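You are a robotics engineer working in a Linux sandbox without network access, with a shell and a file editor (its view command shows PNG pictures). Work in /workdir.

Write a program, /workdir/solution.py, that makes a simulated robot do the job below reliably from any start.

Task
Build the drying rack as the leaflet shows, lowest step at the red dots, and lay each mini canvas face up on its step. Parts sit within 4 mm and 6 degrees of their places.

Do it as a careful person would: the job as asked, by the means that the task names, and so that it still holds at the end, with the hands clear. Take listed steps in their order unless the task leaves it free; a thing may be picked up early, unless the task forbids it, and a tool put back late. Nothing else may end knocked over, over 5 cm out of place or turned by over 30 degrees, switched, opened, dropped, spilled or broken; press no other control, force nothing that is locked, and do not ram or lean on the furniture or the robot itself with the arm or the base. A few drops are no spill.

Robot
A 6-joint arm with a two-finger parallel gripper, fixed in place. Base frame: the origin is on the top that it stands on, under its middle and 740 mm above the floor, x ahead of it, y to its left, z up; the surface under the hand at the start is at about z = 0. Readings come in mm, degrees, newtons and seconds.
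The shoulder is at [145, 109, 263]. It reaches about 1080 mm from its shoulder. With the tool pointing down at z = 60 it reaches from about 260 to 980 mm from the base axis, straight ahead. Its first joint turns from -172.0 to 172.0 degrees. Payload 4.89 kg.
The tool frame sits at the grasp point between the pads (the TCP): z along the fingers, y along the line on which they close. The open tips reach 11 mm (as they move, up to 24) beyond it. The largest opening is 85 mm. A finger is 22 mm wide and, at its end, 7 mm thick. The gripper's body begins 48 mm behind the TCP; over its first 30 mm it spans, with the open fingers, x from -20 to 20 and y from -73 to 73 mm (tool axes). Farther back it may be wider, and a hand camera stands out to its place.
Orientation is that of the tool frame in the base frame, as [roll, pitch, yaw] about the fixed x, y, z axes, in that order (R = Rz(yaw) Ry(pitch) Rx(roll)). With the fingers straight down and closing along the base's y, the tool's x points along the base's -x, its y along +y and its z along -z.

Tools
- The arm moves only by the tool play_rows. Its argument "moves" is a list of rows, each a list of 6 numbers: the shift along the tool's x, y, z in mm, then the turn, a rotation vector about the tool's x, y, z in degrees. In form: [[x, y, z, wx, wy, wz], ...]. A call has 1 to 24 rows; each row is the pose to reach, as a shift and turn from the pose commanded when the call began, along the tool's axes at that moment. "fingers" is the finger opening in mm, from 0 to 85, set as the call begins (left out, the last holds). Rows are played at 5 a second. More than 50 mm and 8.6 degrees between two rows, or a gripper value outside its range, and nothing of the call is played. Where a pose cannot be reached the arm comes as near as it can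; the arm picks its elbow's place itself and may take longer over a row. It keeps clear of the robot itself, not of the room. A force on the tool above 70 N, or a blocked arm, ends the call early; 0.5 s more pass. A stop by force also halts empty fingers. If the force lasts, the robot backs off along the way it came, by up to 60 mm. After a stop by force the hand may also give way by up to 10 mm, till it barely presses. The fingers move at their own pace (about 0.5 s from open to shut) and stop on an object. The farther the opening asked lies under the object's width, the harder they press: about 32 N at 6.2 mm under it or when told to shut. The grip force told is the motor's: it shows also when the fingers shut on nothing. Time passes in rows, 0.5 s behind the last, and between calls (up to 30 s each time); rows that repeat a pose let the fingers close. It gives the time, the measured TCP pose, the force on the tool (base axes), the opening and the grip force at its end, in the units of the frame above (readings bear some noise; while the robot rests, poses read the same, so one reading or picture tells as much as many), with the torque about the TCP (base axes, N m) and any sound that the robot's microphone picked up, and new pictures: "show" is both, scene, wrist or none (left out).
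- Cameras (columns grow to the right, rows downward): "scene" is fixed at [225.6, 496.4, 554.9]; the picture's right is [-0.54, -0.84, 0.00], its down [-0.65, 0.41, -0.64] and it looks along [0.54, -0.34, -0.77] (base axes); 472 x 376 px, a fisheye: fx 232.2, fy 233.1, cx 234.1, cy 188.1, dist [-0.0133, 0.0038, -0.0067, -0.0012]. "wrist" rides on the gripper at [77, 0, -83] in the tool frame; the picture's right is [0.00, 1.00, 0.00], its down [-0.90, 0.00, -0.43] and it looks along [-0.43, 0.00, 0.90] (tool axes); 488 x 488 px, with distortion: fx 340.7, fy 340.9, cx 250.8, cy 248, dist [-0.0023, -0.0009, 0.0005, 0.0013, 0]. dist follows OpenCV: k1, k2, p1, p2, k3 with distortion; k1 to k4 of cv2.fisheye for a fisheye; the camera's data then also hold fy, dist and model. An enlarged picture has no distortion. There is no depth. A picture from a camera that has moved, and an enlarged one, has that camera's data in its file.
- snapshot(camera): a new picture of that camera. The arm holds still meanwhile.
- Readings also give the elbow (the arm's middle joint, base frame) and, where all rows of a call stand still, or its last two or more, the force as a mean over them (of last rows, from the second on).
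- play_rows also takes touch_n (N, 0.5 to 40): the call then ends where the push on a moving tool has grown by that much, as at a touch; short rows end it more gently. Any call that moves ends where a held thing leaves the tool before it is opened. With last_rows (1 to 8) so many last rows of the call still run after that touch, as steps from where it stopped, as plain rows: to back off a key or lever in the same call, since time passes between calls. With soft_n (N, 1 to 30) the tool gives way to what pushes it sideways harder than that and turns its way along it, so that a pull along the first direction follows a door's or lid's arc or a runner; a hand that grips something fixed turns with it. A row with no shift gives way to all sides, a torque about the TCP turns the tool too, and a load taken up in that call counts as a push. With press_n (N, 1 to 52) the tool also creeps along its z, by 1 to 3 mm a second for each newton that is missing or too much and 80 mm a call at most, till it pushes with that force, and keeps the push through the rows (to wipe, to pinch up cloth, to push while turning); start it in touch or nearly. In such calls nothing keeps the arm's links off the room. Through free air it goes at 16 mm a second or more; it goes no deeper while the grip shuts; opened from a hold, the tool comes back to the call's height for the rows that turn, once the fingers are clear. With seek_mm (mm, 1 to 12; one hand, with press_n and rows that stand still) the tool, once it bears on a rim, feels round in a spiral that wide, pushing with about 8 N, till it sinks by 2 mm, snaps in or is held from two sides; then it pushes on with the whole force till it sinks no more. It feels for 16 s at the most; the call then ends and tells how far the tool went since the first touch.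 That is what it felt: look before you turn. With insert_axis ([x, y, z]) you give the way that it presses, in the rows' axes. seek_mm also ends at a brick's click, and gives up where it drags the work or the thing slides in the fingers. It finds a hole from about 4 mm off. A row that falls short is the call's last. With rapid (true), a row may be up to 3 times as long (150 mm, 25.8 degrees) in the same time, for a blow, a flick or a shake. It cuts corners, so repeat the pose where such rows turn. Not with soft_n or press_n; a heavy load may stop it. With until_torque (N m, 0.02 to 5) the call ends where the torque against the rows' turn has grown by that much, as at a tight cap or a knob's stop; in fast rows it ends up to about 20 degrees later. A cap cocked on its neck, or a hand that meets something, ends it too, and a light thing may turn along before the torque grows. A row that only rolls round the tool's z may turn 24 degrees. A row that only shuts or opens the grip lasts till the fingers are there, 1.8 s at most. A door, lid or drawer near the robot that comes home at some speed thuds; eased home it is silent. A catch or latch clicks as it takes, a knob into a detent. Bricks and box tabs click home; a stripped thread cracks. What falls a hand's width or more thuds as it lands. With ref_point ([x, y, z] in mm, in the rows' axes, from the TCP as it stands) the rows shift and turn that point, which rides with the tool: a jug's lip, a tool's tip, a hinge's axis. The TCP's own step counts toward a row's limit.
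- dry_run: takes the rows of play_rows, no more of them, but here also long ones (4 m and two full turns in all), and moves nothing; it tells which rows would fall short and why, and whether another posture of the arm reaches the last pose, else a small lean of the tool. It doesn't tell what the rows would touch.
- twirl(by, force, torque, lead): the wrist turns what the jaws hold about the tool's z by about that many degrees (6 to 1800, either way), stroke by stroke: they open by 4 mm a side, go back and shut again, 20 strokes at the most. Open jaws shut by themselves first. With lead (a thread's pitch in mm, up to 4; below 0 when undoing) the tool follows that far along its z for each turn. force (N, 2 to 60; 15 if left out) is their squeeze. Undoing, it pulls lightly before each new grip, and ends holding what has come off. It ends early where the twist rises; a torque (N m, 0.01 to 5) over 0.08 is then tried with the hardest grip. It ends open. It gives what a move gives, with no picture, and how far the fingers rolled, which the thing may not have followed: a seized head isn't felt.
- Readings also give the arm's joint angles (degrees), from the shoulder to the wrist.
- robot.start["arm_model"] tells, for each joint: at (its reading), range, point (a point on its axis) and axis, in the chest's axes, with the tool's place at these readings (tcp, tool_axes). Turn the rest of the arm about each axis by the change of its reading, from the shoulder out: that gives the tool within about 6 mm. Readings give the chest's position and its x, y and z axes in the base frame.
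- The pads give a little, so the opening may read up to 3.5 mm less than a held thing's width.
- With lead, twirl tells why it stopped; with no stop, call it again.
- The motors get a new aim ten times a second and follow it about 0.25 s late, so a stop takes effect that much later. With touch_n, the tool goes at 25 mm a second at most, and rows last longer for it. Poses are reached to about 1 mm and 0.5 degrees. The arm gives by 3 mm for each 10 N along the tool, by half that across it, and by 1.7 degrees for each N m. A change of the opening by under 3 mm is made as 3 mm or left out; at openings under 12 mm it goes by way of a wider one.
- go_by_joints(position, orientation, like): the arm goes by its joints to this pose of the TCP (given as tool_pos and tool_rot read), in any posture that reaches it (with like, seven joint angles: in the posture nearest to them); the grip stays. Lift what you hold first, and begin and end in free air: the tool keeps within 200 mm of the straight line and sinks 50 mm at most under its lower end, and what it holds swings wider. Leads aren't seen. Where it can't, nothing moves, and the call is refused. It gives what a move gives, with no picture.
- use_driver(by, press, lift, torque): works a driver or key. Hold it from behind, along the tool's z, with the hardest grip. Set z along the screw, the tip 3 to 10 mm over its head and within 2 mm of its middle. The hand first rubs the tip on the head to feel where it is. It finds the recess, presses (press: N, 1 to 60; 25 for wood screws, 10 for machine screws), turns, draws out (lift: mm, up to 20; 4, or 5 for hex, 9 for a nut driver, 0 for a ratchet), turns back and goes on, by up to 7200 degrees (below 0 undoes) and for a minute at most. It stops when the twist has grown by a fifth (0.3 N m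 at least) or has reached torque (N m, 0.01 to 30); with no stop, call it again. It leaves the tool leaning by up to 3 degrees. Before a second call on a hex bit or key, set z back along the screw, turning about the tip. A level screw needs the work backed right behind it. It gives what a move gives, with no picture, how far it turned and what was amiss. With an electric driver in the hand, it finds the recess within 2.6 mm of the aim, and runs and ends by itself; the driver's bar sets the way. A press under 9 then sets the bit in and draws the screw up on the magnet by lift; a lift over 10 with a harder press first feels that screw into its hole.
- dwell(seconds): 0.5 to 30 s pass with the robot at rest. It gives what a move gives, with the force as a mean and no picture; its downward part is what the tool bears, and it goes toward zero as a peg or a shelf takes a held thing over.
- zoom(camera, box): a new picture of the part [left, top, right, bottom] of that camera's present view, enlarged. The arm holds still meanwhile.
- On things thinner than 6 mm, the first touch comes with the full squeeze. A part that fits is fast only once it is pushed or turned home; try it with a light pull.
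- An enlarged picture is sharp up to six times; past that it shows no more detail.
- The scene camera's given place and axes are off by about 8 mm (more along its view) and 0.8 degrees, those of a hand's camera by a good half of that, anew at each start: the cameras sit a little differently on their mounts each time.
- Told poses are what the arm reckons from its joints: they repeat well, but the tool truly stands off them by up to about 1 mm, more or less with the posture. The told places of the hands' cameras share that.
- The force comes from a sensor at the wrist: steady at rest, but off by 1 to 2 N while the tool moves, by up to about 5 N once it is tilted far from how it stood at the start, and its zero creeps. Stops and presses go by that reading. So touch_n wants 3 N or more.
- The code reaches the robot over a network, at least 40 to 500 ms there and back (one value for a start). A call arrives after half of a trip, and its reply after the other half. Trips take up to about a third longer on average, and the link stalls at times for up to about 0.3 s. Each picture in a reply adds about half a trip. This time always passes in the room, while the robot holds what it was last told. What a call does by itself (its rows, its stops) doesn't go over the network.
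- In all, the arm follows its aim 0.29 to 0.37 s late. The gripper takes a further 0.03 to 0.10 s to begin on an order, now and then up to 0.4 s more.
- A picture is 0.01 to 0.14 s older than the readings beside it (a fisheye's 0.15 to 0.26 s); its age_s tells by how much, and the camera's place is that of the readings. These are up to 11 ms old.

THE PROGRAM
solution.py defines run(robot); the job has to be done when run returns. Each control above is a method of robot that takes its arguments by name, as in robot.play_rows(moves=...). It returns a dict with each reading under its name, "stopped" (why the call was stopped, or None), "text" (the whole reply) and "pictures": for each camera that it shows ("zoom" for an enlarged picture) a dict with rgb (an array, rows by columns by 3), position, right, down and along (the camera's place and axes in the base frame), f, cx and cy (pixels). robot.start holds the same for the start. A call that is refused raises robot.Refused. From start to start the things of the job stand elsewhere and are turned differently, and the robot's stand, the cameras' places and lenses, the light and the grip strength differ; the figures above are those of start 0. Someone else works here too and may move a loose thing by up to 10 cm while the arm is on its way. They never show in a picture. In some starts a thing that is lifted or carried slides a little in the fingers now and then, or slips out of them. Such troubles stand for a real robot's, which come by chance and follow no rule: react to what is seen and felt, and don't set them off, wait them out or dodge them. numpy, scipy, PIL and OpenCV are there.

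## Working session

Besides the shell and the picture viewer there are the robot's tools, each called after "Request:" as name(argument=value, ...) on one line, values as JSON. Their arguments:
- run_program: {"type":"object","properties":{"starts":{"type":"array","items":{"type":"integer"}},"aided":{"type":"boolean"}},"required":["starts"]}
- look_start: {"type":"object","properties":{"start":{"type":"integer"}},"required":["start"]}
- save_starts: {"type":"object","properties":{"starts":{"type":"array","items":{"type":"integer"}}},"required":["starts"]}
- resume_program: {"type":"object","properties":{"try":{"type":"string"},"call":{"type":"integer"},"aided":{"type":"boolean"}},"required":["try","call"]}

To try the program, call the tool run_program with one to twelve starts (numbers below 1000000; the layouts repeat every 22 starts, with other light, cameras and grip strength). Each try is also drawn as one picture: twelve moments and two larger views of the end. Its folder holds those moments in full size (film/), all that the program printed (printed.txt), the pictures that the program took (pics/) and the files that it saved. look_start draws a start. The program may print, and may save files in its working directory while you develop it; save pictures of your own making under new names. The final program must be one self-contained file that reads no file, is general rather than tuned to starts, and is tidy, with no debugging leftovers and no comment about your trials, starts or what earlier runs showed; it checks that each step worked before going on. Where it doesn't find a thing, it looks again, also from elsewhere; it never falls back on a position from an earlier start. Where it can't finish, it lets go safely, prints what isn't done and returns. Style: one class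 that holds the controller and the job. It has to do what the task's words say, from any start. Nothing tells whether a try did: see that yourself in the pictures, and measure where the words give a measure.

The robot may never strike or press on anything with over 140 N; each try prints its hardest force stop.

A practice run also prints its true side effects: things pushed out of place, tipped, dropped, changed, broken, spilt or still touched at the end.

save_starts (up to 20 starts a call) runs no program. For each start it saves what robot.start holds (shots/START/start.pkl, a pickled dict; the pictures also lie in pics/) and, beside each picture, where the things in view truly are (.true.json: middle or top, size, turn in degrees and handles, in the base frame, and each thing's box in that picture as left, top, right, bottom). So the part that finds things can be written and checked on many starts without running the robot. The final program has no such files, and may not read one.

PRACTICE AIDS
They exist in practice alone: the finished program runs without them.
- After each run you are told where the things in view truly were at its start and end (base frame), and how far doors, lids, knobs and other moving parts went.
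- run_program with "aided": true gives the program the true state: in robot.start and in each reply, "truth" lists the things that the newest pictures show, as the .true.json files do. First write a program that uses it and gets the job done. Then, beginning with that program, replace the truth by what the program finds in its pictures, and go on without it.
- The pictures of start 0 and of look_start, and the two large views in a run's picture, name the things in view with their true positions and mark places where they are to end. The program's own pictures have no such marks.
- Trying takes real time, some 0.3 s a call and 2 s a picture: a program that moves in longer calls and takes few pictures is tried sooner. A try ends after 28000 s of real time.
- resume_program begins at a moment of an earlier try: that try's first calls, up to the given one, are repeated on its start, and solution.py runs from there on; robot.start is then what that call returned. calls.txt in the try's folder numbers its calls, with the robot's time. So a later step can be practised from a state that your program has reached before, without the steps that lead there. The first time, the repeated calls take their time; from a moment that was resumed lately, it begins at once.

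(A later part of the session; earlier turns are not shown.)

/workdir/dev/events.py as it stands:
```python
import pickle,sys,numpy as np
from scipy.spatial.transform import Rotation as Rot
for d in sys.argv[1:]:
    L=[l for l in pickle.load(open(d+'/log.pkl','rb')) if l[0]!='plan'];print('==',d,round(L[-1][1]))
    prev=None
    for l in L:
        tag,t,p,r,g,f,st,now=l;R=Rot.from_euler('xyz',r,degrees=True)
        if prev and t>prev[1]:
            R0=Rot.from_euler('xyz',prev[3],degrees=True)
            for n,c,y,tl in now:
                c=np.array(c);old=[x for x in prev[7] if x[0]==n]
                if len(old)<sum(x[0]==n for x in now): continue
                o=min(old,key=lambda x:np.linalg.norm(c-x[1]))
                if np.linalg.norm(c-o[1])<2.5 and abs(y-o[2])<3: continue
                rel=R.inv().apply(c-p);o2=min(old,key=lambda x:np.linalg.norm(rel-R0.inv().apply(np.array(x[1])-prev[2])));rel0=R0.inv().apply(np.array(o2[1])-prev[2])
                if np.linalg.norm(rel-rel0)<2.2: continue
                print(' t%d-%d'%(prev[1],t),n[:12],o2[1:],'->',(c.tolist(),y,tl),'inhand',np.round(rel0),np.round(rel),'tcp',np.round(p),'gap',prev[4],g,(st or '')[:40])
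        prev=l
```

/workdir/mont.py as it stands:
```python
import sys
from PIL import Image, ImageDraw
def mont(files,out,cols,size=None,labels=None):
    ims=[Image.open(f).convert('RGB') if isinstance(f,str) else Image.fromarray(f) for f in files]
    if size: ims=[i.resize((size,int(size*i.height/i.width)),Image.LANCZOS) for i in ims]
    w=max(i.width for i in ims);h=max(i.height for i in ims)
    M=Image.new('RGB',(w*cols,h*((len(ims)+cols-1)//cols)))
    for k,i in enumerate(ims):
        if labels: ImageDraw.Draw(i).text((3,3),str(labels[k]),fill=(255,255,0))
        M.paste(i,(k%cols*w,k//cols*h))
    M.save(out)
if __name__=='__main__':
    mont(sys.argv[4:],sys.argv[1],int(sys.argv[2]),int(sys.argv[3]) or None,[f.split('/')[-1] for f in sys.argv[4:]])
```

Request:
run_program(starts=[7,8,9,11,12,13,14,15,16,18,19], aided=true)

```text
start 7: the program ran to its end; ended at 753 s after 308 calls; force stops 0; side effects: none; picture: runs/012_start7/film.png
truly, at the start (base frame, mm): drip tray middle [267.0, -355.0, 15.0], turned -93.0 degrees; stepped side middle [344.0, 86.0, 72.0], turned -83.0 degrees; stepped side middle [350.0, 41.0, 72.0], turned -83.0 degrees; wooden rail middle [157.0, 307.0, 14.0], turned -114.0 degrees; wooden rail middle [190.0, 293.0, 14.0], turned -114.0 degrees; wooden rail middle [223.0, 278.0, 14.0], turned -114.0 degrees; wooden rail middle [256.0, 263.0, 14.0], turned -114.0 degrees; wooden rail middle [289.0, 249.0, 14.0], turned -114.0 degrees; wooden rail middle [322.0, 234.0, 14.0], turned -114.0 degrees; green mini canvas middle [314.0, -539.0, 9.0], turned -98.0 degrees; magenta mini canvas middle [420.0, -619.0, 9.0], turned 93.0 degrees; violet mini canvas middle [149.0, -541.0, 9.0], turned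 101.0 degrees; leaflet middle [568.0, -259.0, 133.0], turned -90.0 degrees; oak base middle [310.0, -133.0, 18.0], turned -90.0 degrees
truly, at the end (base frame, mm): drip tray middle [310.0, -133.0, 44.0], turned -90.0 degrees; stepped side middle [310.0, -45.0, 77.0], turned -90.0 degrees; stepped side middle [310.0, -221.0, 77.0], turned -90.0 degrees; wooden rail middle [222.0, -133.0, 77.0], turned 90.0 degrees; wooden rail middle [254.0, -133.0, 77.0], turned 90.0 degrees; wooden rail middle [295.0, -133.0, 107.0], turned 90.0 degrees; wooden rail middle [326.0, -132.0, 107.0], turned 90.0 degrees; wooden rail middle [366.0, -133.0, 137.0], turned 90.0 degrees; wooden rail middle [399.0, -133.0, 137.0], turned 90.0 degrees; green mini canvas middle [238.0, -132.0, 91.0], turned -90.0 degrees; magenta mini canvas middle [311.0, -133.0, 121.0], turned -90.0 degrees; violet mini canvas middle [383.0, -134.0, 151.0], turned -90.0 degrees; oak base middle [310.0, -133.0, 18.0], turned -90.0 degrees; leaflet middle [568.0, -259.0, 133.0], turned -90.0 degrees

start 8: the program crashed; ended at 123 s after 52 calls; force stops 0; side effects: none; picture: runs/012_start8/film.png
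truly, at the start (base frame, mm): drip tray middle [408.0, -123.0, 15.0], turned -47.0 degrees; stepped side middle [172.0, 278.0, 72.0], turned -47.0 degrees; stepped side middle [203.0, 245.0, 72.0], turned -47.0 degrees; wooden rail middle [-2.0, 366.0, 14.0], turned -51.0 degrees; wooden rail middle [26.0, 389.0, 14.0], turned -51.0 degrees; wooden rail middle [54.0, 411.0, 14.0], turned -51.0 degrees; wooden rail middle [82.0, 434.0, 14.0], turned -51.0 degrees; wooden rail middle [109.0, 457.0, 14.0], turned -51.0 degrees; wooden rail middle [137.0, 480.0, 14.0], turned -51.0 degrees; magenta mini canvas middle [708.0, 13.0, 9.0], turned 31.0 degrees; violet mini canvas middle [530.0, -318.0, 9.0], turned -159.0 degrees; leaflet middle [478.0, 331.0, 133.0], turned -42.0 degrees; side stand middle [187.0, 262.0, 13.0], turned -47.0 degrees; oak base middle [313.0, 125.0, 18.0], turned -45.0 degrees; rail cradle middle [68.0, 423.0, 7.0], turned 39.0 degrees
truly, at the end (base frame, mm): drip tray middle [408.0, -123.0, 15.0], turned -47.0 degrees; stepped side middle [172.0, 278.0, 72.0], turned -47.0 degrees; stepped side middle [203.0, 245.0, 72.0], turned -47.0 degrees; wooden rail middle [-2.0, 366.0, 14.0], turned -51.0 degrees; wooden rail middle [26.0, 389.0, 14.0], turned -51.0 degrees; wooden rail middle [54.0, 411.0, 14.0], turned -51.0 degrees; wooden rail middle [82.0, 434.0, 14.0], turned -51.0 degrees; wooden rail middle [109.0, 457.0, 14.0], turned -51.0 degrees; wooden rail middle [137.0, 480.0, 14.0], turned -51.0 degrees; green mini canvas middle [690.0, -174.0, 9.0], turned -155.0 degrees; magenta mini canvas middle [708.0, 13.0, 9.0], turned 31.0 degrees; violet mini canvas middle [530.0, -318.0, 9.0], turned -159.0 degrees
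Traceback (most recent call last):
  File "solution.py", line 288, in run
    try: j.run()
         ~~~~~^^
  File "solution.py", line 269, in run
    s.view(seen[n + ' mini canvas'][0][:3, 3], 330); s.snap(n + ' top', [120, 60, 380, 320])
    ~~~~~~^^^^^^^^^^^^^^^^^^^^^^^^^^^^^^^^^^^^^^^^^
  File "solution.py", line 227, in view
    s.transit(c[cost.argmin()])
    ~~~~~~~~~^^^^^^^^^^^^^^^^^^
  File "solution.py", line 203, in transit
    return s.play(best[1])
           ~~~~~~^^^^^^^^^
  File "solution.py", line 187, in play
    s.note(s.robot.play_rows(moves=untwist(inv(s.aim) @ c).tolist(), **k)); s.aim = c[-1]; s.watch('play')
           ~~~~~~~~~~~~~~~~~^^^^^^^^^^^^^^^^^^^^^^^^^^^^^^^^^^^^^^^^^^^^^
Refused: row 1 steps farther than a row can; nothing moved

start 9: the program crashed; ended at 169 s after 66 calls; force stops 0; side effects: none; picture: runs/012_start9/film.png
truly, at the start (base frame, mm): drip tray middle [483.0, -2.0, 15.0], turned -46.0 degrees; stepped side middle [171.0, 286.0, 72.0], turned -35.0 degrees; stepped side middle [208.0, 260.0, 72.0], turned -35.0 degrees; wooden rail middle [35.0, 394.0, 14.0], turned -33.0 degrees; wooden rail middle [55.0, 424.0, 14.0], turned -33.0 degrees; wooden rail middle [74.0, 455.0, 14.0], turned -33.0 degrees; wooden rail middle [94.0, 485.0, 14.0], turned -33.0 degrees; wooden rail middle [113.0, 515.0, 14.0], turned -33.0 degrees; wooden rail middle [132.0, 546.0, 14.0], turned -33.0 degrees; green mini canvas middle [588.0, -174.0, 9.0], turned -54.0 degrees; magenta mini canvas middle [714.0, -5.0, 9.0], turned -163.0 degrees; violet mini canvas middle [431.0, -247.0, 9.0], turned -27.0 degrees; oak base middle [313.0, 125.0, 18.0], turned -45.0 degrees; leaflet middle [538.0, 276.0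, 133.0], turned -48.0 degrees
truly, at the end (base frame, mm): drip tray middle [481.0, 0.0, 15.0], turned -46.0 degrees; stepped side middle [171.0, 286.0, 72.0], turned -35.0 degrees; stepped side middle [208.0, 260.0, 72.0], turned -35.0 degrees; wooden rail middle [35.0, 394.0, 14.0], turned -33.0 degrees; wooden rail middle [55.0, 424.0, 14.0], turned -33.0 degrees; wooden rail middle [74.0, 455.0, 14.0], turned -33.0 degrees; wooden rail middle [94.0, 485.0, 14.0], turned -33.0 degrees; wooden rail middle [113.0, 515.0, 14.0], turned -33.0 degrees; wooden rail middle [132.0, 546.0, 14.0], turned -33.0 degrees; green mini canvas middle [588.0, -174.0, 9.0], turned -54.0 degrees; magenta mini canvas middle [714.0, -5.0, 9.0], turned -163.0 degrees; violet mini canvas middle [431.0, -247.0, 9.0], turned -27.0 degrees; oak base middle [313.0, 125.0, 18.0], turned -45.0 degrees; leaflet middle [538.0, 276.0, 133.0], turned -48.0 degrees; side stand middle [190.0, 273.0, 13.0], turned -35.0 degrees
Traceback (most recent call last):
  File "solution.py", line 288, in run
    try: j.run()
         ~~~~~^^
  File "solution.py", line 273, in run
    s.carry('drip tray', tray, rack @ shift(z=29), [(abs(l) + f / 20, grip(-10 * np.tan(np.radians(l)), 9, l, f, 20), 0) for l in (0, 10, 15, 20, 25, 30) for f in (0, 180)], 20, 45, 50, 30)
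    ~~~~~~~^^^^^^^^^^^^^^^^^^^^^^^^^^^^^^^^^^^^^^^^^^^^^^^^^^^^^^^^^^^^^^^^^^^^^^^^^^^^^^^^^^^^^^^^^^^^^^^^^^^^^^^^^^^^^^^^^^^^^^^^^^^^^^^^^^^^^^^^^^^^^^^^^^^^^^^^^^^^^^^^^^^^^^^^^^^^^^^^^^
  File "solution.py", line 247, in carry
    if s.r['finger_gap'] > width - 4: s.transit(shift(z=lift) @ place, 310 if width > 40 else 250); s.watch(name + ' carried')
                                      ~~~~~~~~~^^^^^^^^^^^^^^^^^^^^^^^^^^^^^^^^^^^^^^^^^^^^^^^^^^^
  File "solution.py", line 203, in transit
    return s.play(best[1])
           ~~~~~~^^^^^^^^^
  File "solution.py", line 187, in play
    s.note(s.robot.play_rows(moves=untwist(inv(s.aim) @ c).tolist(), **k)); s.aim = c[-1]; s.watch('play')
           ~~~~~~~~~~~~~~~~~^^^^^^^^^^^^^^^^^^^^^^^^^^^^^^^^^^^^^^^^^^^^^
Refused: row 1 steps farther than a row can; nothing moved

start 11: the program ran to its end; ended at 843 s after 326 calls; force stops 6, the hardest at 70 N; side effects: none; picture: runs/012_start11/film.png
truly, at the start (base frame, mm): drip tray middle [468.0, -40.0, 15.0], turned -48.0 degrees; stepped side middle [157.0, 274.0, 72.0], turned -33.0 degrees; stepped side middle [195.0, 250.0, 72.0], turned -33.0 degrees; wooden rail middle [28.0, 403.0, 14.0], turned -44.0 degrees; wooden rail middle [53.0, 429.0, 14.0], turned -44.0 degrees; wooden rail middle [78.0, 455.0, 14.0], turned -44.0 degrees; wooden rail middle [103.0, 482.0, 14.0], turned -44.0 degrees; wooden rail middle [128.0, 508.0, 14.0], turned -44.0 degrees; wooden rail middle [152.0, 534.0, 14.0], turned -44.0 degrees; green mini canvas middle [602.0, -167.0, 9.0], turned -38.0 degrees; magenta mini canvas middle [722.0, -45.0, 9.0], turned -37.0 degrees; violet mini canvas middle [518.0, -297.0, 9.0], turned -14.0 degrees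; leaflet middle [536.0, 245.0, 133.0], turned -44.0 degrees; oak base middle [313.0, 125.0, 18.0], turned -45.0 degrees
truly, at the end (base frame, mm): drip tray middle [313.0, 125.0, 44.0], turned -46.0 degrees; stepped side middle [251.0, 188.0, 77.0], turned -45.0 degrees; stepped side middle [375.0, 63.0, 85.0], turned -45.0 degrees; wooden rail middle [251.0, 63.0, 78.0], turned 135.0 degrees; wooden rail middle [274.0, 85.0, 79.0], turned 135.0 degrees; wooden rail middle [301.0, 113.0, 110.0], turned 134.0 degrees; wooden rail middle [323.0, 136.0, 112.0], turned 134.0 degrees; wooden rail middle [351.0, 163.0, 143.0], turned 133.0 degrees; wooden rail middle [373.0, 186.0, 144.0], turned 133.0 degrees; green mini canvas middle [260.0, 75.0, 93.0], turned -45.0 degrees; magenta mini canvas middle [814.0, -138.0, 9.0], turned -47.0 degrees; violet mini canvas middle [364.0, 176.0, 159.0], turned -45.0 degrees; oak base middle [313.0, 125.0, 18.0], turned -45.0 degrees
magenta mini canvas LOST

start 12: the program ran to its end; ended at 716 s after 299 calls; force stops 0; side effects: none; picture: runs/012_start12/film.png
truly, at the start (base frame, mm): drip tray middle [314.0, -171.0, 15.0], turned -88.0 degrees; stepped side middle [316.0, 272.0, 72.0], turned -93.0 degrees; stepped side middle [313.0, 227.0, 72.0], turned -93.0 degrees; wooden rail middle [248.0, 499.0, 14.0], turned -120.0 degrees; wooden rail middle [279.0, 481.0, 14.0], turned -120.0 degrees; wooden rail middle [310.0, 463.0, 14.0], turned -120.0 degrees; wooden rail middle [342.0, 446.0, 14.0], turned -120.0 degrees; wooden rail middle [373.0, 428.0, 14.0], turned -120.0 degrees; wooden rail middle [404.0, 410.0, 14.0], turned -120.0 degrees; green mini canvas middle [353.0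, -368.0, 9.0], turned -93.0 degrees; magenta mini canvas middle [530.0, -374.0, 9.0], turned 42.0 degrees; leaflet middle [551.0, -25.0, 133.0], turned -90.0 degrees; oak base middle [310.0, 67.0, 18.0], turned -90.0 degrees
truly, at the end (base frame, mm): drip tray middle [311.0, 67.0, 44.0], turned -89.0 degrees; stepped side middle [310.0, 155.0, 77.0], turned -90.0 degrees; stepped side middle [310.0, -21.0, 77.0], turned -90.0 degrees; wooden rail middle [222.0, 68.0, 77.0], turned 90.0 degrees; wooden rail middle [254.0, 67.0, 77.0], turned 90.0 degrees; wooden rail middle [294.0, 66.0, 107.0], turned 90.0 degrees; wooden rail middle [326.0, 68.0, 107.0], turned 90.0 degrees; wooden rail middle [366.0, 68.0, 137.0], turned 90.0 degrees; wooden rail middle [398.0, 66.0, 137.0], turned 90.0 degrees; green mini canvas middle [238.0, 65.0, 91.0], turned -90.0 degrees; magenta mini canvas middle [310.0, 66.0, 121.0], turned -90.0 degrees; violet mini canvas middle [382.0, 67.0, 151.0], turned -90.0 degrees; leaflet middle [551.0, -25.0, 133.0], turned -90.0 degrees; oak base middle [310.0, 67.0, 18.0], turned -90.0 degrees; side stand middle [315.0, 249.0, 13.0], turned -93.0 degrees

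start 13: the program ran to its end; ended at 749 s after 299 calls; force stops 0; side effects: none; picture: runs/012_start13/film.png
truly, at the start (base frame, mm): drip tray middle [304.0, -149.0, 15.0], turned -85.0 degrees; stepped side middle [300.0, 284.0, 72.0], turned -91.0 degrees; stepped side middle [299.0, 239.0, 72.0], turned -91.0 degrees; wooden rail middle [209.0, 461.0, 14.0], turned -80.0 degrees; wooden rail middle [244.0, 467.0, 14.0], turned -80.0 degrees; wooden rail middle [280.0, 473.0, 14.0], turned -80.0 degrees; wooden rail middle [315.0, 479.0, 14.0], turned -80.0 degrees; wooden rail middle [351.0, 485.0, 14.0], turned -80.0 degrees; wooden rail middle [386.0, 491.0, 14.0], turned -80.0 degrees; green mini canvas middle [361.0, -368.0, 9.0], turned -91.0 degrees; magenta mini canvas middle [577.0, -321.0, 9.0], turned 158.0 degrees; violet mini canvas middle [203.0, -368.0, 9.0], turned 33.0 degrees; rail cradle middle [297.0, 476.0, 7.0], turned 10.0 degrees; side stand middle [299.0, 261.0, 13.0], turned -91.0 degrees
truly, at the end (base frame, mm): drip tray middle [309.0, 67.0, 44.0], turned -90.0 degrees; stepped side middle [310.0, 155.0, 77.0], turned -90.0 degrees; stepped side middle [310.0, -21.0, 77.0], turned -90.0 degrees; wooden rail middle [223.0, 66.0, 77.0], turned 90.0 degrees; wooden rail middle [255.0, 67.0, 77.0], turned 90.0 degrees; wooden rail middle [294.0, 66.0, 107.0], turned 90.0 degrees; wooden rail middle [326.0, 67.0, 107.0], turned 90.0 degrees; wooden rail middle [366.0, 66.0, 137.0], turned 90.0 degrees; wooden rail middle [398.0, 67.0, 137.0], turned 90.0 degrees; green mini canvas middle [238.0, 67.0, 91.0], turned -90.0 degrees; magenta mini canvas middle [311.0, 67.0, 121.0], turned -89.0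 degrees; violet mini canvas middle [382.0, 66.0, 151.0], turned -89.0 degrees; leaflet middle [559.0, 61.0, 133.0], turned -91.0 degrees; oak base middle [310.0, 67.0, 18.0], turned -90.0 degrees

start 14: the program crashed; ended at 113 s after 45 calls; force stops 0; side effects: none; picture: runs/012_start14/film.png
truly, at the start (base frame, mm): drip tray middle [358.0, -157.0, 15.0], turned 101.0 degrees; stepped side middle [323.0, 281.0, 72.0], turned -103.0 degrees; stepped side middle [313.0, 237.0, 72.0], turned -103.0 degrees; wooden rail middle [185.0, 525.0, 14.0], turned -122.0 degrees; wooden rail middle [215.0, 506.0, 14.0], turned -122.0 degrees; wooden rail middle [246.0, 487.0, 14.0], turned -122.0 degrees; wooden rail middle [277.0, 468.0, 14.0], turned -122.0 degrees; wooden rail middle [307.0, 449.0, 14.0], turned -122.0 degrees; wooden rail middle [338.0, 430.0, 14.0], turned -122.0 degrees; green mini canvas middle [328.0, -414.0, 9.0], turned -101.0 degrees; magenta mini canvas middle [459.0, -357.0, 9.0], turned 110.0 degrees; leaflet middle [584.0, 7.0, 133.0], turned -90.0 degrees; side stand middle [318.0, 259.0, 13.0], turned -103.0 degrees; oak base middle [310.0, 67.0, 18.0], turned -90.0 degrees
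truly, at the end (base frame, mm): drip tray middle [358.0, -157.0, 15.0], turned 101.0 degrees; stepped side middle [323.0, 281.0, 72.0], turned -103.0 degrees; stepped side middle [313.0, 237.0, 72.0], turned -103.0 degrees; wooden rail middle [185.0, 525.0, 14.0], turned -122.0 degrees; wooden rail middle [215.0, 506.0, 14.0], turned -122.0 degrees; wooden rail middle [246.0, 487.0, 14.0], turned -122.0 degrees; wooden rail middle [277.0, 468.0, 14.0], turned -122.0 degrees; wooden rail middle [307.0, 449.0, 14.0], turned -122.0 degrees; wooden rail middle [338.0, 430.0, 14.0], turned -122.0 degrees; green mini canvas middle [328.0, -414.0, 9.0], turned -101.0 degrees; magenta mini canvas middle [459.0, -357.0, 9.0], turned 110.0 degrees; violet mini canvas middle [98.0, -307.0, 9.0], turned -131.0 degrees
Traceback (most recent call last):
  File "solution.py", line 288, in run
    try: j.run()
         ~~~~~^^
  File "solution.py", line 269, in run
    s.view(seen[n + ' mini canvas'][0][:3, 3], 330); s.snap(n + ' top', [120, 60, 380, 320])
    ~~~~~~^^^^^^^^^^^^^^^^^^^^^^^^^^^^^^^^^^^^^^^^^
  File "solution.py", line 227, in view
    s.transit(c[cost.argmin()])
    ~~~~~~~~~^^^^^^^^^^^^^^^^^^
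  File "solution.py", line 203, in transit
    return s.play(best[1])
           ~~~~~~^^^^^^^^^
  File "solution.py", line 187, in play
    s.note(s.robot.play_rows(moves=untwist(inv(s.aim) @ c).tolist(), **k)); s.aim = c[-1]; s.watch('play')
           ~~~~~~~~~~~~~~~~~^^^^^^^^^^^^^^^^^^^^^^^^^^^^^^^^^^^^^^^^^^^^^
Refused: row 1 steps farther than a row can; nothing moved

start 15: the program ran to its end; ended at 745 s after 309 calls; force stops 0; side effects: none; picture: runs/012_start15/film.png
truly, at the start (base frame, mm): drip tray middle [458.0, -53.0, 15.0], turned -38.0 degrees; stepped side middle [177.0, 302.0, 72.0], turned -52.0 degrees; stepped side middle [204.0, 267.0, 72.0], turned -52.0 degrees; wooden rail middle [-3.0, 403.0, 14.0], turned -64.0 degrees; wooden rail middle [29.0, 419.0, 14.0], turned -64.0 degrees; wooden rail middle [61.0, 434.0, 14.0], turned -64.0 degrees; wooden rail middle [94.0, 450.0, 14.0], turned -64.0 degrees; wooden rail middle [126.0, 466.0, 14.0], turned -64.0 degrees; wooden rail middle [159.0, 482.0, 14.0], turned -64.0 degrees; green mini canvas middle [628.0, -152.0, 9.0], turned -42.0 degrees; magenta mini canvas middle [698.0, 34.0, 9.0], turned -82.0 degrees; violet mini canvas middle [501.0, -327.0, 9.0], turned 173.0 degrees; rail cradle middle [78.0, 442.0, 7.0], turned 26.0 degrees; side stand middle [191.0, 285.0, 13.0], turned -52.0 degrees; leaflet middle [511.0, 299.0, 133.0], turned -42.0 degrees; oak base middle [313.0, 125.0, 18.0], turned -45.0 degrees
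truly, at the end (base frame, mm): drip tray middle [316.0, 123.0, 44.0], turned -47.0 degrees; stepped side middle [286.0, 158.0, 45.0], turned -47.0 degrees; stepped side middle [378.0, 60.0, 77.0], turned -45.0 degrees; wooden rail middle [253.0, 59.0, 66.0], turned 135.0 degrees; wooden rail middle [276.0, 82.0, 66.0], turned 136.0 degrees; wooden rail middle [307.0, 108.0, 83.0], turned 135.0 degrees; wooden rail middle [330.0, 130.0, 83.0], turned 135.0 degrees; wooden rail middle [363.0, 155.0, 99.0], turned 135.0 degrees; wooden rail middle [386.0, 177.0, 99.0], turned 135.0 degrees; green mini canvas middle [264.0, 73.0, 81.0], turned -45.0 degrees; magenta mini canvas middle [312.0, 125.0, 95.0], turned -45.0 degrees; violet mini canvas middle [292.0, 236.0, 62.0], turned -57.0 degrees; leaflet middle [516.0, 300.0, 133.0], turned -43.0 degrees; oak base middle [313.0, 125.0, 18.0], turned -45.0 degrees
stepped side LOST

start 16: the program ran to its end; ended at 735 s after 293 calls; force stops 0; side effects: none; picture: runs/012_start16/film.png
truly, at the start (base frame, mm): drip tray middle [344.0, -148.0, 15.0], turned -91.0 degrees; stepped side middle [319.0, 293.0, 72.0], turned -91.0 degrees; stepped side middle [318.0, 248.0, 72.0], turned -91.0 degrees; wooden rail middle [241.0, 441.0, 14.0], turned -71.0 degrees; wooden rail middle [275.0, 452.0, 14.0], turned -71.0 degrees; wooden rail middle [309.0, 464.0, 14.0], turned -71.0 degrees; wooden rail middle [344.0, 475.0, 14.0], turned -71.0 degrees; wooden rail middle [378.0, 487.0, 14.0], turned -71.0 degrees; wooden rail middle [412.0, 498.0, 14.0], turned -71.0 degrees; green mini canvas middle [325.0, -368.0, 9.0], turned -90.0 degrees; magenta mini canvas middle [502.0, -397.0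, 9.0], turned 70.0 degrees; violet mini canvas middle [144.0, -310.0, 9.0], turned -21.0 degrees; leaflet middle [575.0, -26.0, 133.0], turned -90.0 degrees; side stand middle [318.0, 270.0, 13.0], turned -91.0 degrees; oak base middle [310.0, 67.0, 18.0], turned -90.0 degrees; rail cradle middle [327.0, 469.0, 7.0], turned 19.0 degrees
truly, at the end (base frame, mm): drip tray middle [310.0, 66.0, 44.0], turned -90.0 degrees; stepped side middle [311.0, 155.0, 77.0], turned -90.0 degrees; stepped side middle [311.0, -21.0, 77.0], turned -90.0 degrees; wooden rail middle [223.0, 68.0, 77.0], turned 90.0 degrees; wooden rail middle [255.0, 66.0, 77.0], turned 90.0 degrees; wooden rail middle [294.0, 67.0, 107.0], turned 90.0 degrees; wooden rail middle [327.0, 67.0, 107.0], turned 90.0 degrees; wooden rail middle [366.0, 67.0, 137.0], turned 90.0 degrees; wooden rail middle [399.0, 67.0, 137.0], turned 90.0 degrees; green mini canvas middle [326.0, -368.0, 9.0], turned -90.0 degrees; magenta mini canvas middle [311.0, 65.0, 121.0], turned -90.0 degrees; violet mini canvas middle [382.0, 67.0, 151.0], turned -90.0 degrees; oak base middle [310.0, 67.0, 18.0], turned -90.0 degrees; leaflet middle [575.0, -26.0, 133.0], turned -90.0 degrees
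green mini canvas LOST

start 18: the program ran to its end; ended at 749 s after 283 calls; force stops 0; side effects: none; picture: runs/012_start18/film.png
truly, at the start (base frame, mm): drip tray middle [325.0, -549.0, 15.0], turned -94.0 degrees; stepped side middle [287.0, -124.0, 72.0], turned -93.0 degrees; stepped side middle [285.0, -168.0, 72.0], turned -93.0 degrees; wooden rail middle [370.0, 5.0, 14.0], turned -63.0 degrees; wooden rail middle [403.0, 21.0, 14.0], turned -63.0 degrees; wooden rail middle [435.0, 38.0, 14.0], turned -63.0 degrees; wooden rail middle [467.0, 54.0, 14.0], turned -63.0 degrees; wooden rail middle [499.0, 70.0, 14.0], turned -63.0 degrees; wooden rail middle [531.0, 86.0, 14.0], turned -63.0 degrees; green mini canvas middle [295.0, -783.0, 9.0], turned 84.0 degrees; magenta mini canvas middle [473.0, -730.0, 9.0], turned 159.0 degrees; violet mini canvas middle [92.0, -727.0, 9.0], turned 12.0 degrees; leaflet middle [562.0, -380.0, 133.0], turned -88.0 degrees; oak base middle [310.0, -333.0, 18.0], turned -90.0 degrees; side stand middle [286.0, -146.0, 13.0], turned -93.0 degrees
truly, at the end (base frame, mm): drip tray middle [309.0, -333.0, 44.0], turned -90.0 degrees; stepped side middle [310.0, -245.0, 77.0], turned -90.0 degrees; stepped side middle [310.0, -421.0, 77.0], turned -90.0 degrees; wooden rail middle [222.0, -333.0, 77.0], turned 90.0 degrees; wooden rail middle [254.0, -332.0, 77.0], turned 90.0 degrees; wooden rail middle [294.0, -332.0, 107.0], turned 90.0 degrees; wooden rail middle [326.0, -332.0, 107.0], turned 90.0 degrees; wooden rail middle [366.0, -332.0, 137.0], turned 90.0 degrees; wooden rail middle [398.0, -332.0, 137.0], turned 90.0 degrees; green mini canvas middle [238.0, -332.0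, 91.0], turned -90.0 degrees; magenta mini canvas middle [310.0, -332.0, 121.0], turned -90.0 degrees; violet mini canvas middle [209.0, -653.0, 9.0], turned 73.0 degrees; leaflet middle [562.0, -380.0, 133.0], turned -88.0 degrees; oak base middle [310.0, -333.0, 18.0], turned -90.0 degrees
violet mini canvas LOST

start 19: the program crashed; ended at 120 s after 51 calls; force stops 0; side effects: none; picture: runs/012_start19/film.png
truly, at the start (base frame, mm): drip tray middle [393.0, 31.0, 15.0], turned -37.0 degrees; stepped side middle [61.0, 310.0, 72.0], turned -60.0 degrees; stepped side middle [84.0, 271.0, 72.0], turned -60.0 degrees; wooden rail middle [-11.0, 468.0, 14.0], turned -53.0 degrees; wooden rail middle [17.0, 489.0, 14.0], turned -53.0 degrees; wooden rail middle [46.0, 511.0, 14.0], turned -53.0 degrees; wooden rail middle [75.0, 533.0, 14.0], turned -53.0 degrees; wooden rail middle [103.0, 555.0, 14.0], turned -53.0 degrees; wooden rail middle [132.0, 577.0, 14.0], turned -53.0 degrees; green mini canvas middle [563.0, -59.0, 9.0], turned -39.0 degrees; magenta mini canvas middle [661.0, 32.0, 9.0], turned 35.0 degrees; violet mini canvas middle [462.0, -248.0, 9.0], turned -90.0 degrees; leaflet middle [463.0, 357.0, 133.0], turned -43.0 degrees; oak base middle [243.0, 196.0, 18.0], turned -45.0 degrees
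truly, at the end (base frame, mm): drip tray middle [393.0, 31.0, 15.0], turned -37.0 degrees; stepped side middle [61.0, 310.0, 72.0], turned -60.0 degrees; stepped side middle [84.0, 271.0, 72.0], turned -60.0 degrees; wooden rail middle [-11.0, 468.0, 14.0], turned -53.0 degrees; wooden rail middle [17.0, 489.0, 14.0], turned -53.0 degrees; wooden rail middle [46.0, 511.0, 14.0], turned -53.0 degrees; wooden rail middle [75.0, 533.0, 14.0], turned -53.0 degrees; wooden rail middle [103.0, 555.0, 14.0], turned -53.0 degrees; wooden rail middle [132.0, 577.0, 14.0], turned -53.0 degrees; green mini canvas middle [563.0, -59.0, 9.0], turned -39.0 degrees; magenta mini canvas middle [661.0, 32.0, 9.0], turned 35.0 degrees; violet mini canvas middle [462.0, -248.0, 9.0], turned -90.0 degrees
Traceback (most recent call last):
  File "solution.py", line 288, in run
    try: j.run()
         ~~~~~^^
  File "solution.py", line 269, in run
    s.view(seen[n + ' mini canvas'][0][:3, 3], 330); s.snap(n + ' top', [120, 60, 380, 320])
    ~~~~~~^^^^^^^^^^^^^^^^^^^^^^^^^^^^^^^^^^^^^^^^^
  File "solution.py", line 227, in view
    s.transit(c[cost.argmin()])
    ~~~~~~~~~^^^^^^^^^^^^^^^^^^
  File "solution.py", line 203, in transit
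    return s.play(best[1])
           ~~~~~~^^^^^^^^^
  File "solution.py", line 187, in play
    s.note(s.robot.play_rows(moves=untwist(inv(s.aim) @ c).tolist(), **k)); s.aim = c[-1]; s.watch('play')
           ~~~~~~~~~~~~~~~~~^^^^^^^^^^^^^^^^^^^^^^^^^^^^^^^^^^^^^^^^^^^^^
Refused: row 1 steps farther than a row can; nothing moved
```

```bash
cd /workdir
python3 - <<'E'
import pickle,numpy as np
for st,name in ((11,'magenta'),(15,'stepped'),(16,'green'),(18,'violet')):
    L=[l for l in pickle.load(open(f'runs/012_start{st}/log.pkl','rb')) if l[0]!='plan']
    i=[k for k,l in enumerate(L) if l[0]=='lost'][0]
    j=max(k for k in range(i) if 'grip' in L[k][0])
    print('==',st)
    for l in L[j:i+1]:
        print(l[0][:22],round(l[1],1),np.round(l[2]),np.round(l[3]),l[4],(l[6] or '')[:60],[(np.round(t[1]).tolist(),round(t[2]),round(t[3])) for t in l[7] if name in t[0]])
E
```

```text
== 11
magenta mini canvas gr 754.1 [ 810. -132.   89.] [-179.   -7.  -48.] 44.0  [([814.0, -138.0, 9.0], -47, 0)]
play 756.4 [ 810. -134.   68.] [-179.   -8.  -48.] 44.0 stopped in row 8: the force on the tool passed its limit at  [([814.0, -138.0, 9.0], -47, 0)]
magenta mini canvas li 756.4 [ 810. -134.   68.] [-179.   -8.  -48.] 44.0 stopped in row 8: the force on the tool passed its limit at  [([814.0, -138.0, 9.0], -47, 0)]
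lost 756.4 [ 810. -134.   68.] [-179.   -8.  -48.] 44.0  [([814.0, -138.0, 9.0], -47, 0)]
== 15
stepped side grip 243.2 [181. 305. 101.] [ 180.   -5. -142.] 9.1  [([177.0, 302.0, 72.0], -52, 0), ([376.0, 63.0, 77.0], -45, 0)]
play 246.3 [181. 305. 151.] [ 180.   -5. -142.] 8.7  [([176.0, 301.0, 95.0], -52, 0), ([376.0, 63.0, 77.0], -45, 0)]
stepped side lifted 246.3 [181. 305. 151.] [ 180.   -5. -142.] 8.7  [([176.0, 301.0, 95.0], -52, 0), ([376.0, 63.0, 77.0], -45, 0)]
play 251.5 [254. 191. 156.] [-180.   -5. -135.] 2.1 stopped in row 22: the held thing left the tool; the command [([285.0, 158.0, 47.0], -47, 84), ([376.0, 63.0, 77.0], -45, 0)]
play 252.5 [255. 191. 156.] [-180.   -5. -135.] 2.1  [([286.0, 158.0, 44.0], -47, 90), ([376.0, 63.0, 77.0], -45, 0)]
stepped side carried 252.5 [255. 191. 156.] [-180.   -5. -135.] 2.1  [([286.0, 158.0, 44.0], -47, 90), ([376.0, 63.0, 77.0], -45, 0)]
lost 252.5 [255. 191. 156.] [-180.   -5. -135.] 2.1  [([286.0, 158.0, 44.0], -47, 90), ([376.0, 63.0, 77.0], -45, 0)]
== 16
green mini canvas grip 599.4 [ 325. -355.   40.] [-180.  -40.  -90.] 44.5  [([326.0, -368.0, 9.0], -90, 0)]
play 601.6 [ 325. -355.   61.] [-180.  -40.  -90.] 44.5  [([326.0, -368.0, 9.0], -90, 0)]
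green mini canvas lift 601.6 [ 325. -355.   61.] [-180.  -40.  -90.] 44.5  [([326.0, -368.0, 9.0], -90, 0)]
lost 601.6 [ 325. -355.   61.] [-180.  -40.  -90.] 44.5  [([326.0, -368.0, 9.0], -90, 0)]
== 18
violet mini canvas gri 713.6 [  92. -728.   22.] [-180.    0.   12.] 50.8  [([92.0, -727.0, 9.0], 12, 0)]
play 716.3 [  92. -727.   58.] [-180.    0.   12.] 50.8  [([92.0, -727.0, 44.0], 12, 0)]
violet mini canvas lif 716.3 [  92. -727.   58.] [-180.    0.   12.] 50.8  [([92.0, -727.0, 44.0], 12, 0)]
play 721.8 [ 211. -642.  310.] [-180.   -0.   78.] 44.1 stopped in row 22: the held thing left the tool; the command [([209.0, -653.0, 9.0], 73, 0)]
play 727.1 [ 356. -434.  310.] [ 180.   -0. -151.] 44.1  [([209.0, -653.0, 9.0], 73, 0)]
play 731.5 [ 382. -333.  200.] [180.  -0. -90.] 44.1  [([209.0, -653.0, 9.0], 73, 0)]
violet mini canvas car 731.5 [ 382. -333.  200.] [180.  -0. -90.] 44.1  [([209.0, -653.0, 9.0], 73, 0)]
lost 731.5 [ 382. -333.  200.] [180.  -0. -90.] 44.1  [([209.0, -653.0, 9.0], 73, 0)]
```

```bash
cd /workdir && python3 dev/events.py runs/011_start10 runs/012_start{7,11,12,13,16,18} | sed 's/  */ /g; s/\.0//g' | cut -c1-200 | head -70
```

```text
== runs/011_start10 716
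 t210-211 stepped side ([375, 63, 88], -45, 1) -> ([376, 63, 77], -45, 0) inhand [ 6. -0. 30.] [ 6. -1. 41.] tcp [379. 68. 118.] gap 8.8 24.5 
 t583-586 green mini c ([396, 43, 292], -43, 0) -> ([271, 68, 140], -46, 35) inhand [30. -0. 26.] [23. 0. 8.] tcp [288. 50. 142.] gap 51.2 51.2 
 t587-589 stepped side ([251, 187, 77], -45, 0) -> ([254, 185, 77], -45, 4) inhand [102. 70. 94.] [102. 72. 83.] tcp [287. 49. 131.] gap 51.2 50.8 
 t587-589 stepped side ([376, 63, 77], -45, 0) -> ([378, 60, 77], -45, 4) inhand [-68. 71. 49.] [-69. 72. 38.] tcp [287. 49. 131.] gap 51.2 50.8 
 t587-589 wooden rail ([251, 63, 77], 135, 23) -> ([253, 60, 77], 135, 22) inhand [ 17. -18. 72.] [ 17. -16. 60.] tcp [287. 49. 131.] gap 51.2 50.8 
 t587-589 wooden rail ([274, 85, 77], 135, 23) -> ([277, 82, 77], 135, 23) inhand [17. 14. 71.] [16. 16. 60.] tcp [287. 49. 131.] gap 51.2 50.8 
 t587-589 wooden rail ([303, 113, 107], 135, 0) -> ([307, 109, 107], 135, 0) inhand [24. 55. 42.] [21. 56. 31.] tcp [287. 49. 131.] gap 51.2 50.8 
 t587-589 wooden rail ([324, 137, 107], 135, 0) -> ([328, 133, 107], 135, 0) inhand [26. 86. 43.] [23. 88. 31.] tcp [287. 49. 131.] gap 51.2 50.8 
 t587-589 wooden rail ([354, 164, 137], 135, 0) -> ([359, 159, 137], 135, 0) inhand [ 32. 127. 14.] [ 28. 129. 1.] tcp [287. 49. 131.] gap 51.2 50.8 
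 t587-589 wooden rail ([375, 187, 137], 135, 0) -> ([381, 182, 137], 135, 0) inhand [ 33. 158. 14.] [ 28. 161. 2.] tcp [287. 49. 131.] gap 51.2 50.8 
 t587-589 green mini c ([271, 68, 140], -46, 35) -> ([268, 68, 127], -45, 29) inhand [23. 0. 8.] [25. -0. 11.] tcp [287. 49. 131.] gap 51.2 50.8 
 t589-594 green mini c ([268, 68, 127], -45, 29) -> ([265, 71, 93], -45, 1) inhand [25. -0. 11.] [26. -0. 20.] tcp [287. 49. 106.] gap 50.8 50.8 
 t594-595 stepped side ([254, 185, 77], -45, 4) -> ([251, 188, 77], -45, 0) inhand [108. 72. 58.] [112. 72. 59.] tcp [287. 49. 105.] gap 50.8 59.2 
 t594-595 stepped side ([378, 60, 77], -45, 4) -> ([375, 63, 77], -45, 0) inhand [-62. 72. 14.] [-58. 72. 13.] tcp [287. 49. 105.] gap 50.8 59.2 
 t594-595 wooden rail ([254, 59, 77], 135, 21) -> ([252, 62, 77], 135, 23) inhand [ 22. -16. 35.] [ 25. -16. 35.] tcp [287. 49. 105.] gap 50.8 59.2 
 t594-595 wooden rail ([277, 82, 77], 135, 22) -> ([274, 85, 77], 135, 23) inhand [22. 16. 35.] [26. 16. 36.] tcp [287. 49. 105.] gap 50.8 59.2 
 t594-595 wooden rail ([307, 109, 107], 135, 0) -> ([302, 114, 107], 135, 0) inhand [27. 56. 6.] [35. 56. 7.] tcp [287. 49. 105.] gap 50.8 59.2 
 t594-595 wooden rail ([328, 133, 107], 135, 0) -> ([323, 137, 107], 135, 0) inhand [30. 88. 7.] [36. 87. 8.] tcp [287. 49. 105.] gap 50.8 59.2 
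 t594-595 wooden rail ([359, 159, 137], 135, 0) -> ([353, 164, 137], 135, 0) inhand [ 34. 129. -23.] [ 42. 128. -22.] tcp [287. 49. 105.] gap 50.8 59.2 
 t594-595 wooden rail ([381, 182, 137], 135, 0) -> ([375, 188, 137], 135, 0) inhand [ 35. 160. -23.] [ 43. 160. -21.] tcp [287. 49. 105.] gap 50.8 59.2 
 t594-595 green mini c ([265, 71, 93], -45, 1) -> ([263, 74, 91], -45, 0) inhand [26. -0. 20.] [30. 0. 22.] tcp [287. 49. 105.] gap 50.8 59.2 
 t612-614 leaflet ([593, 226, 133], -43, 0) -> ([591, 228, 133], -43, 0) inhand [ -42. -271. -30.] [ -43. -274. -49.] tcp [764. 11. 83.] gap 66 66 
 t614-616 leaflet ([591, 228, 133], -43, 0) -> ([589, 231, 133], -43, 0) inhand [ -43. -274. -49.] [ -44. -277. -88.] tcp [764. 11. 45.] gap 66 66 
 t629-634 magenta mini ([663, 72, 296], 95, 0) -> ([454, 131, 289], -135, 0) inhand [ 0. 0. 14.] [ 1. -0. 22.] tcp [455. 132. 311.] gap 50.8 50.8 
== runs/012_start7 753
 t241-243 stepped side ([311, -45, 90], -90, 0) -> ([310, -45, 77], -90, 0) inhand [ 1. 0. 29.] [ 1. 0. 42.] tcp [315. -45. 119.] gap 8.8 24.4 
 t638-640 magenta mini ([420, -619, 9], 93, 0) -> ([512, -652, 9], 93, 0) inhand [ 1. 1. 94.] [-37. 91. 74.] tcp [ 420. -619. 83.] gap 66 66 
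== runs/012_start11 843
 t216-221 magenta mini ([722, -45, 9], -37, 0) -> ([811, -140, 9], -43, 0) inhand [ -51. -602. 141.] [-124. -413. 209.] tcp [445. 80. 226.] gap 8.9 9.2 
 t216-221 leaflet ([536, 245, 133], -44, 0) -> ([671, 124, 133], -46, 0) inhand [-180. -288. 3.] [-199. -128. 76.] tcp [445. 80. 226.] gap 8.9 9.2 
 t473-475 wooden rail ([302, 113, 113], 135, 4) -> ([302, 112, 110], 134, 2) inhand [-12. 0. 20.] [-12. 1. 23.] tcp [311. 104. 133.] gap 11.5 25.5 
 t586-588 wooden rail ([353, 165, 148], 135, 6) -> ([351, 163, 143], 134, 16) inhand [-13. -0. 20.] [-12. 3. 25.] tcp [362. 156. 168.] gap 11.5 25.5 
 t642-644 wooden rail ([375, 187, 149], 135, 7) -> ([374, 185, 144], 133, 6) inhand [-12. 0. 19.] [-12. 2. 24.] tcp [384. 178. 168.] gap 11.5 25.5 
 t690-693 green mini c ([366, 47, 294], -43, 0) -> ([269, 68, 144], -46, 37) inhand [31. -0. 25.] [25. 0. 6.] tcp [287. 50. 143.] gap 50.7 51.1 
 t693-695 stepped side ([251, 188, 77], -45, 0) -> ([254, 185, 77], -45, 4) inhand [102. 72. 96.] [101. 72. 83.] tcp [287. 49. 131.] gap 51.1 50.7 
 t693-695 stepped side ([376, 63, 85], -45, 4) -> ([379, 60, 85], -45, 6) inhand [-66. 72. 42.] [-67. 72. 31.] tcp [287. 49. 131.] gap 51.1 50.7 
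 t693-695 wooden rail ([251, 62, 78], 135, 18) -> ([254, 60, 78], 135, 18) inhand [ 17. -17. 72.] [ 16. -16. 59.] tcp [287. 49. 131.] gap 51.1 50.7 
 t693-695 wooden rail ([274, 86, 79], 135, 18) -> ([277, 83, 79], 135, 22) inhand [18. 16. 71.] [17. 16. 59.] tcp [287. 49. 131.] gap 51.1 50.7 
 t693-695 wooden rail ([301, 112, 110], 134, 3) -> ([305, 108, 111], 134, 3) inhand [25. 54. 41.] [23. 54. 27.] tcp [287. 49. 131.] gap 51.1 50.7 
 t693-695 wooden rail ([324, 135, 112], 134, 5) -> ([328, 131, 112], 134, 5) inhand [25. 86. 39.] [23. 87. 27.] tcp [287. 49. 131.] gap 51.1 50.7 
 t693-695 wooden rail ([351, 163, 143], 134, 17) -> ([357, 157, 143], 133, 22) inhand [ 34. 125. 9.] [ 29. 126. -4.] tcp [287. 49. 131.] gap 51.1 50.7 
 t693-695 wooden rail ([374, 185, 144], 133, 6) -> ([379, 180, 145], 133, 6) inhand [ 34. 157. 8.] [ 30. 157. -5.] tcp [287. 49. 131.] gap 51.1 50.7 
 t693-695 green mini c ([269, 68, 144], -46, 37) -> ([267, 69, 129], -45, 28) inhand [25. 0. 6.] [27. -0. 10.] tcp [287. 49. 131.] gap 51.1 50.7 
 t695-702 green mini c ([267, 69, 129], -45, 28) -> ([263, 73, 93], -45, 1) inhand [27. -0. 10.] [29. -1. 20.] tcp [287. 50. 105.] gap 50.7 50.7 
 t702-705 stepped side ([254, 185, 77], -45, 4) -> ([251, 188, 77], -45, 0) inhand [107. 72. 58.] [111. 72. 60.] tcp [287. 50. 105.] gap 50.7 58.8 
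 t702-705 stepped side ([378, 60, 85], -45, 6) -> ([375, 63, 85], -45, 4) inhand [-61. 71. 4.] [-57. 71. 6.] tcp [287. 50. 105.] gap 50.7 58.8 
 t702-705 wooden rail ([254, 60, 78], 135, 20) -> ([251, 63, 78], 135, 20) inhand [ 22. -16. 34.] [ 26. -16. 35.] tcp [287. 50. 105.] gap 50.7 58.8 
 t702-705 wooden rail ([277, 83, 79], 135, 22) -> ([274, 85, 79], 135, 18) inhand [22. 16. 33.] [26. 15. 34.] tcp [287. 50. 105.] gap 50.7 58.8 
 t702-705 wooden rail ([305, 109, 111], 134, 3) -> ([301, 113, 110], 134, 4) inhand [29. 55. 2.] [34. 54. 5.] tcp [287. 50. 105.] gap 50.7 58.8 
 t702-705 wooden rail ([328, 131, 112], 134, 5) -> ([323, 136, 112], 134, 5) inhand [29. 86. 1.] [35. 86. 3.] tcp [287. 50. 105.] gap 50.7 58.8 
 t702-705 wooden rail ([356, 158, 143], 133, 23) -> ([351, 163, 143], 134, 23) inhand [ 36. 125. -29.] [ 43. 125. -27.] tcp [287. 50. 105.] gap 50.7 58.8 
 t702-705 wooden rail ([379, 180, 145], 133, 6) -> ([373, 186, 144], 133, 6) inhand [ 36. 157. -31.] [ 44. 157. -28.] tcp [287. 50. 105.] gap 50.7 58.8 
 t702-705 green mini c ([263, 73, 93], -45, 1) -> ([260, 75, 93], -45, 4) inhand [29. -1. 20.] [32. -1. 22.] tcp [287. 50. 105.] gap 50.7 58.8 
 t726-728 leaflet ([671, 124, 133], -46, 0) -> ([675, 128, 133], -45, 0) inhand [-143. -105. -10.] [-142. -111. -28.] tcp [722. -45. 104.] gap 65.9 66.2 
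 t728-730 leaflet ([675, 128, 133], -45, 0) -> ([680, 134, 133], -44, 0) inhand [-142. -111. -28.] [-141. -119. -48.] tcp [722. -46. 84.] gap 66.2 66.2 
 t730-732 leaflet ([680, 134, 133], -44, 0) -> ([688, 147, 133], -41, 0) inhand [-141. -119. -48.] [-143. -134. -86.] tcp [722. -46. 46.] gap 66.2 65.9 
== runs/012_start12 716
 t135-137 drip tray ([314, -171, 15], -88, 0) -> ([248, -148, 15], -89, 0) inhand [-10. 0. 76.] [58. 25. 58.] tcp [ 316. -170. 62.] gap 45.1 45.1 
== runs/012_start13 749
 t215-217 stepped side ([310, -21, 89], -90, 2) -> ([309, -21, 77], -90, 0) inhand [ 3. -0. 29.] [ 3. 1. 41.] tcp [315. -22. 118.] gap 8.7 24.3 
== runs/012_start16 735
 t376-378 canvas peg ([308, 860, 24], -90, 0) -> ([263, 860, 24], -90, 0) inhand [364. 125. 141.] [377. 86. 109.] tcp [305. 476. 134.] gap 26.5 26.5 
== runs/012_start18 748
 t716-721 violet mini ([92, -727, 44], 12, 0) -> ([209, -653, 9], 73, 0) inhand [ 0. -0. 14.] [-11. 1. 301.] tcp [ 211. -642. 310.] gap 50.8 44.1 stopped in row 22: the held thing left t
```

```bash
cd /workdir
python3 -c "
import pickle
from mont import mont
P=pickle.load(open('runs/012_start13/pics.pkl','rb'))
print([p[0][:10]+p[0][-3:] for p in P])
Q=[p for p in P if p[0]!='survey']
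Q=[Q[i] for i in (0,3,5,7,9,11,14,15,16,17,18,19,20,21,26,27,30,31,32,33,34,37,38,39)]
mont([p[1]['rgb'] for p in Q],'pics/m.png',6,330,[p[0] for p in Q])
"
```

```text
['surveyvey', 'surveyvey', 'surveyvey', 'surveyvey', 'surveyvey', 'surveyvey', 'basease', 'basease', 'basease', 'basease', 'basease', 'drip tray top', 'drip tray top', 'stepped sitop', 'stepped sitop', 'wooden raitop', 'wooden raitop', 'green toptop', 'magenta totop', 'violet toptop', 'drip tray ver', 'drip tray eld', 'stepped siver', 'stepped sield', 'stepped siver', 'stepped sield', 'wooden raiver', 'wooden raield', 'wooden raiver', 'wooden raield', 'wooden raiver', 'wooden raield', 'wooden raiver', 'wooden raield', 'wooden raiver', 'wooden raield', 'wooden raiver', 'wooden raield', 'rackack', 'green miniver', 'green minield', 'magenta miver', 'magenta mield', 'violet minver', 'violet mineld', 'rackack']
```

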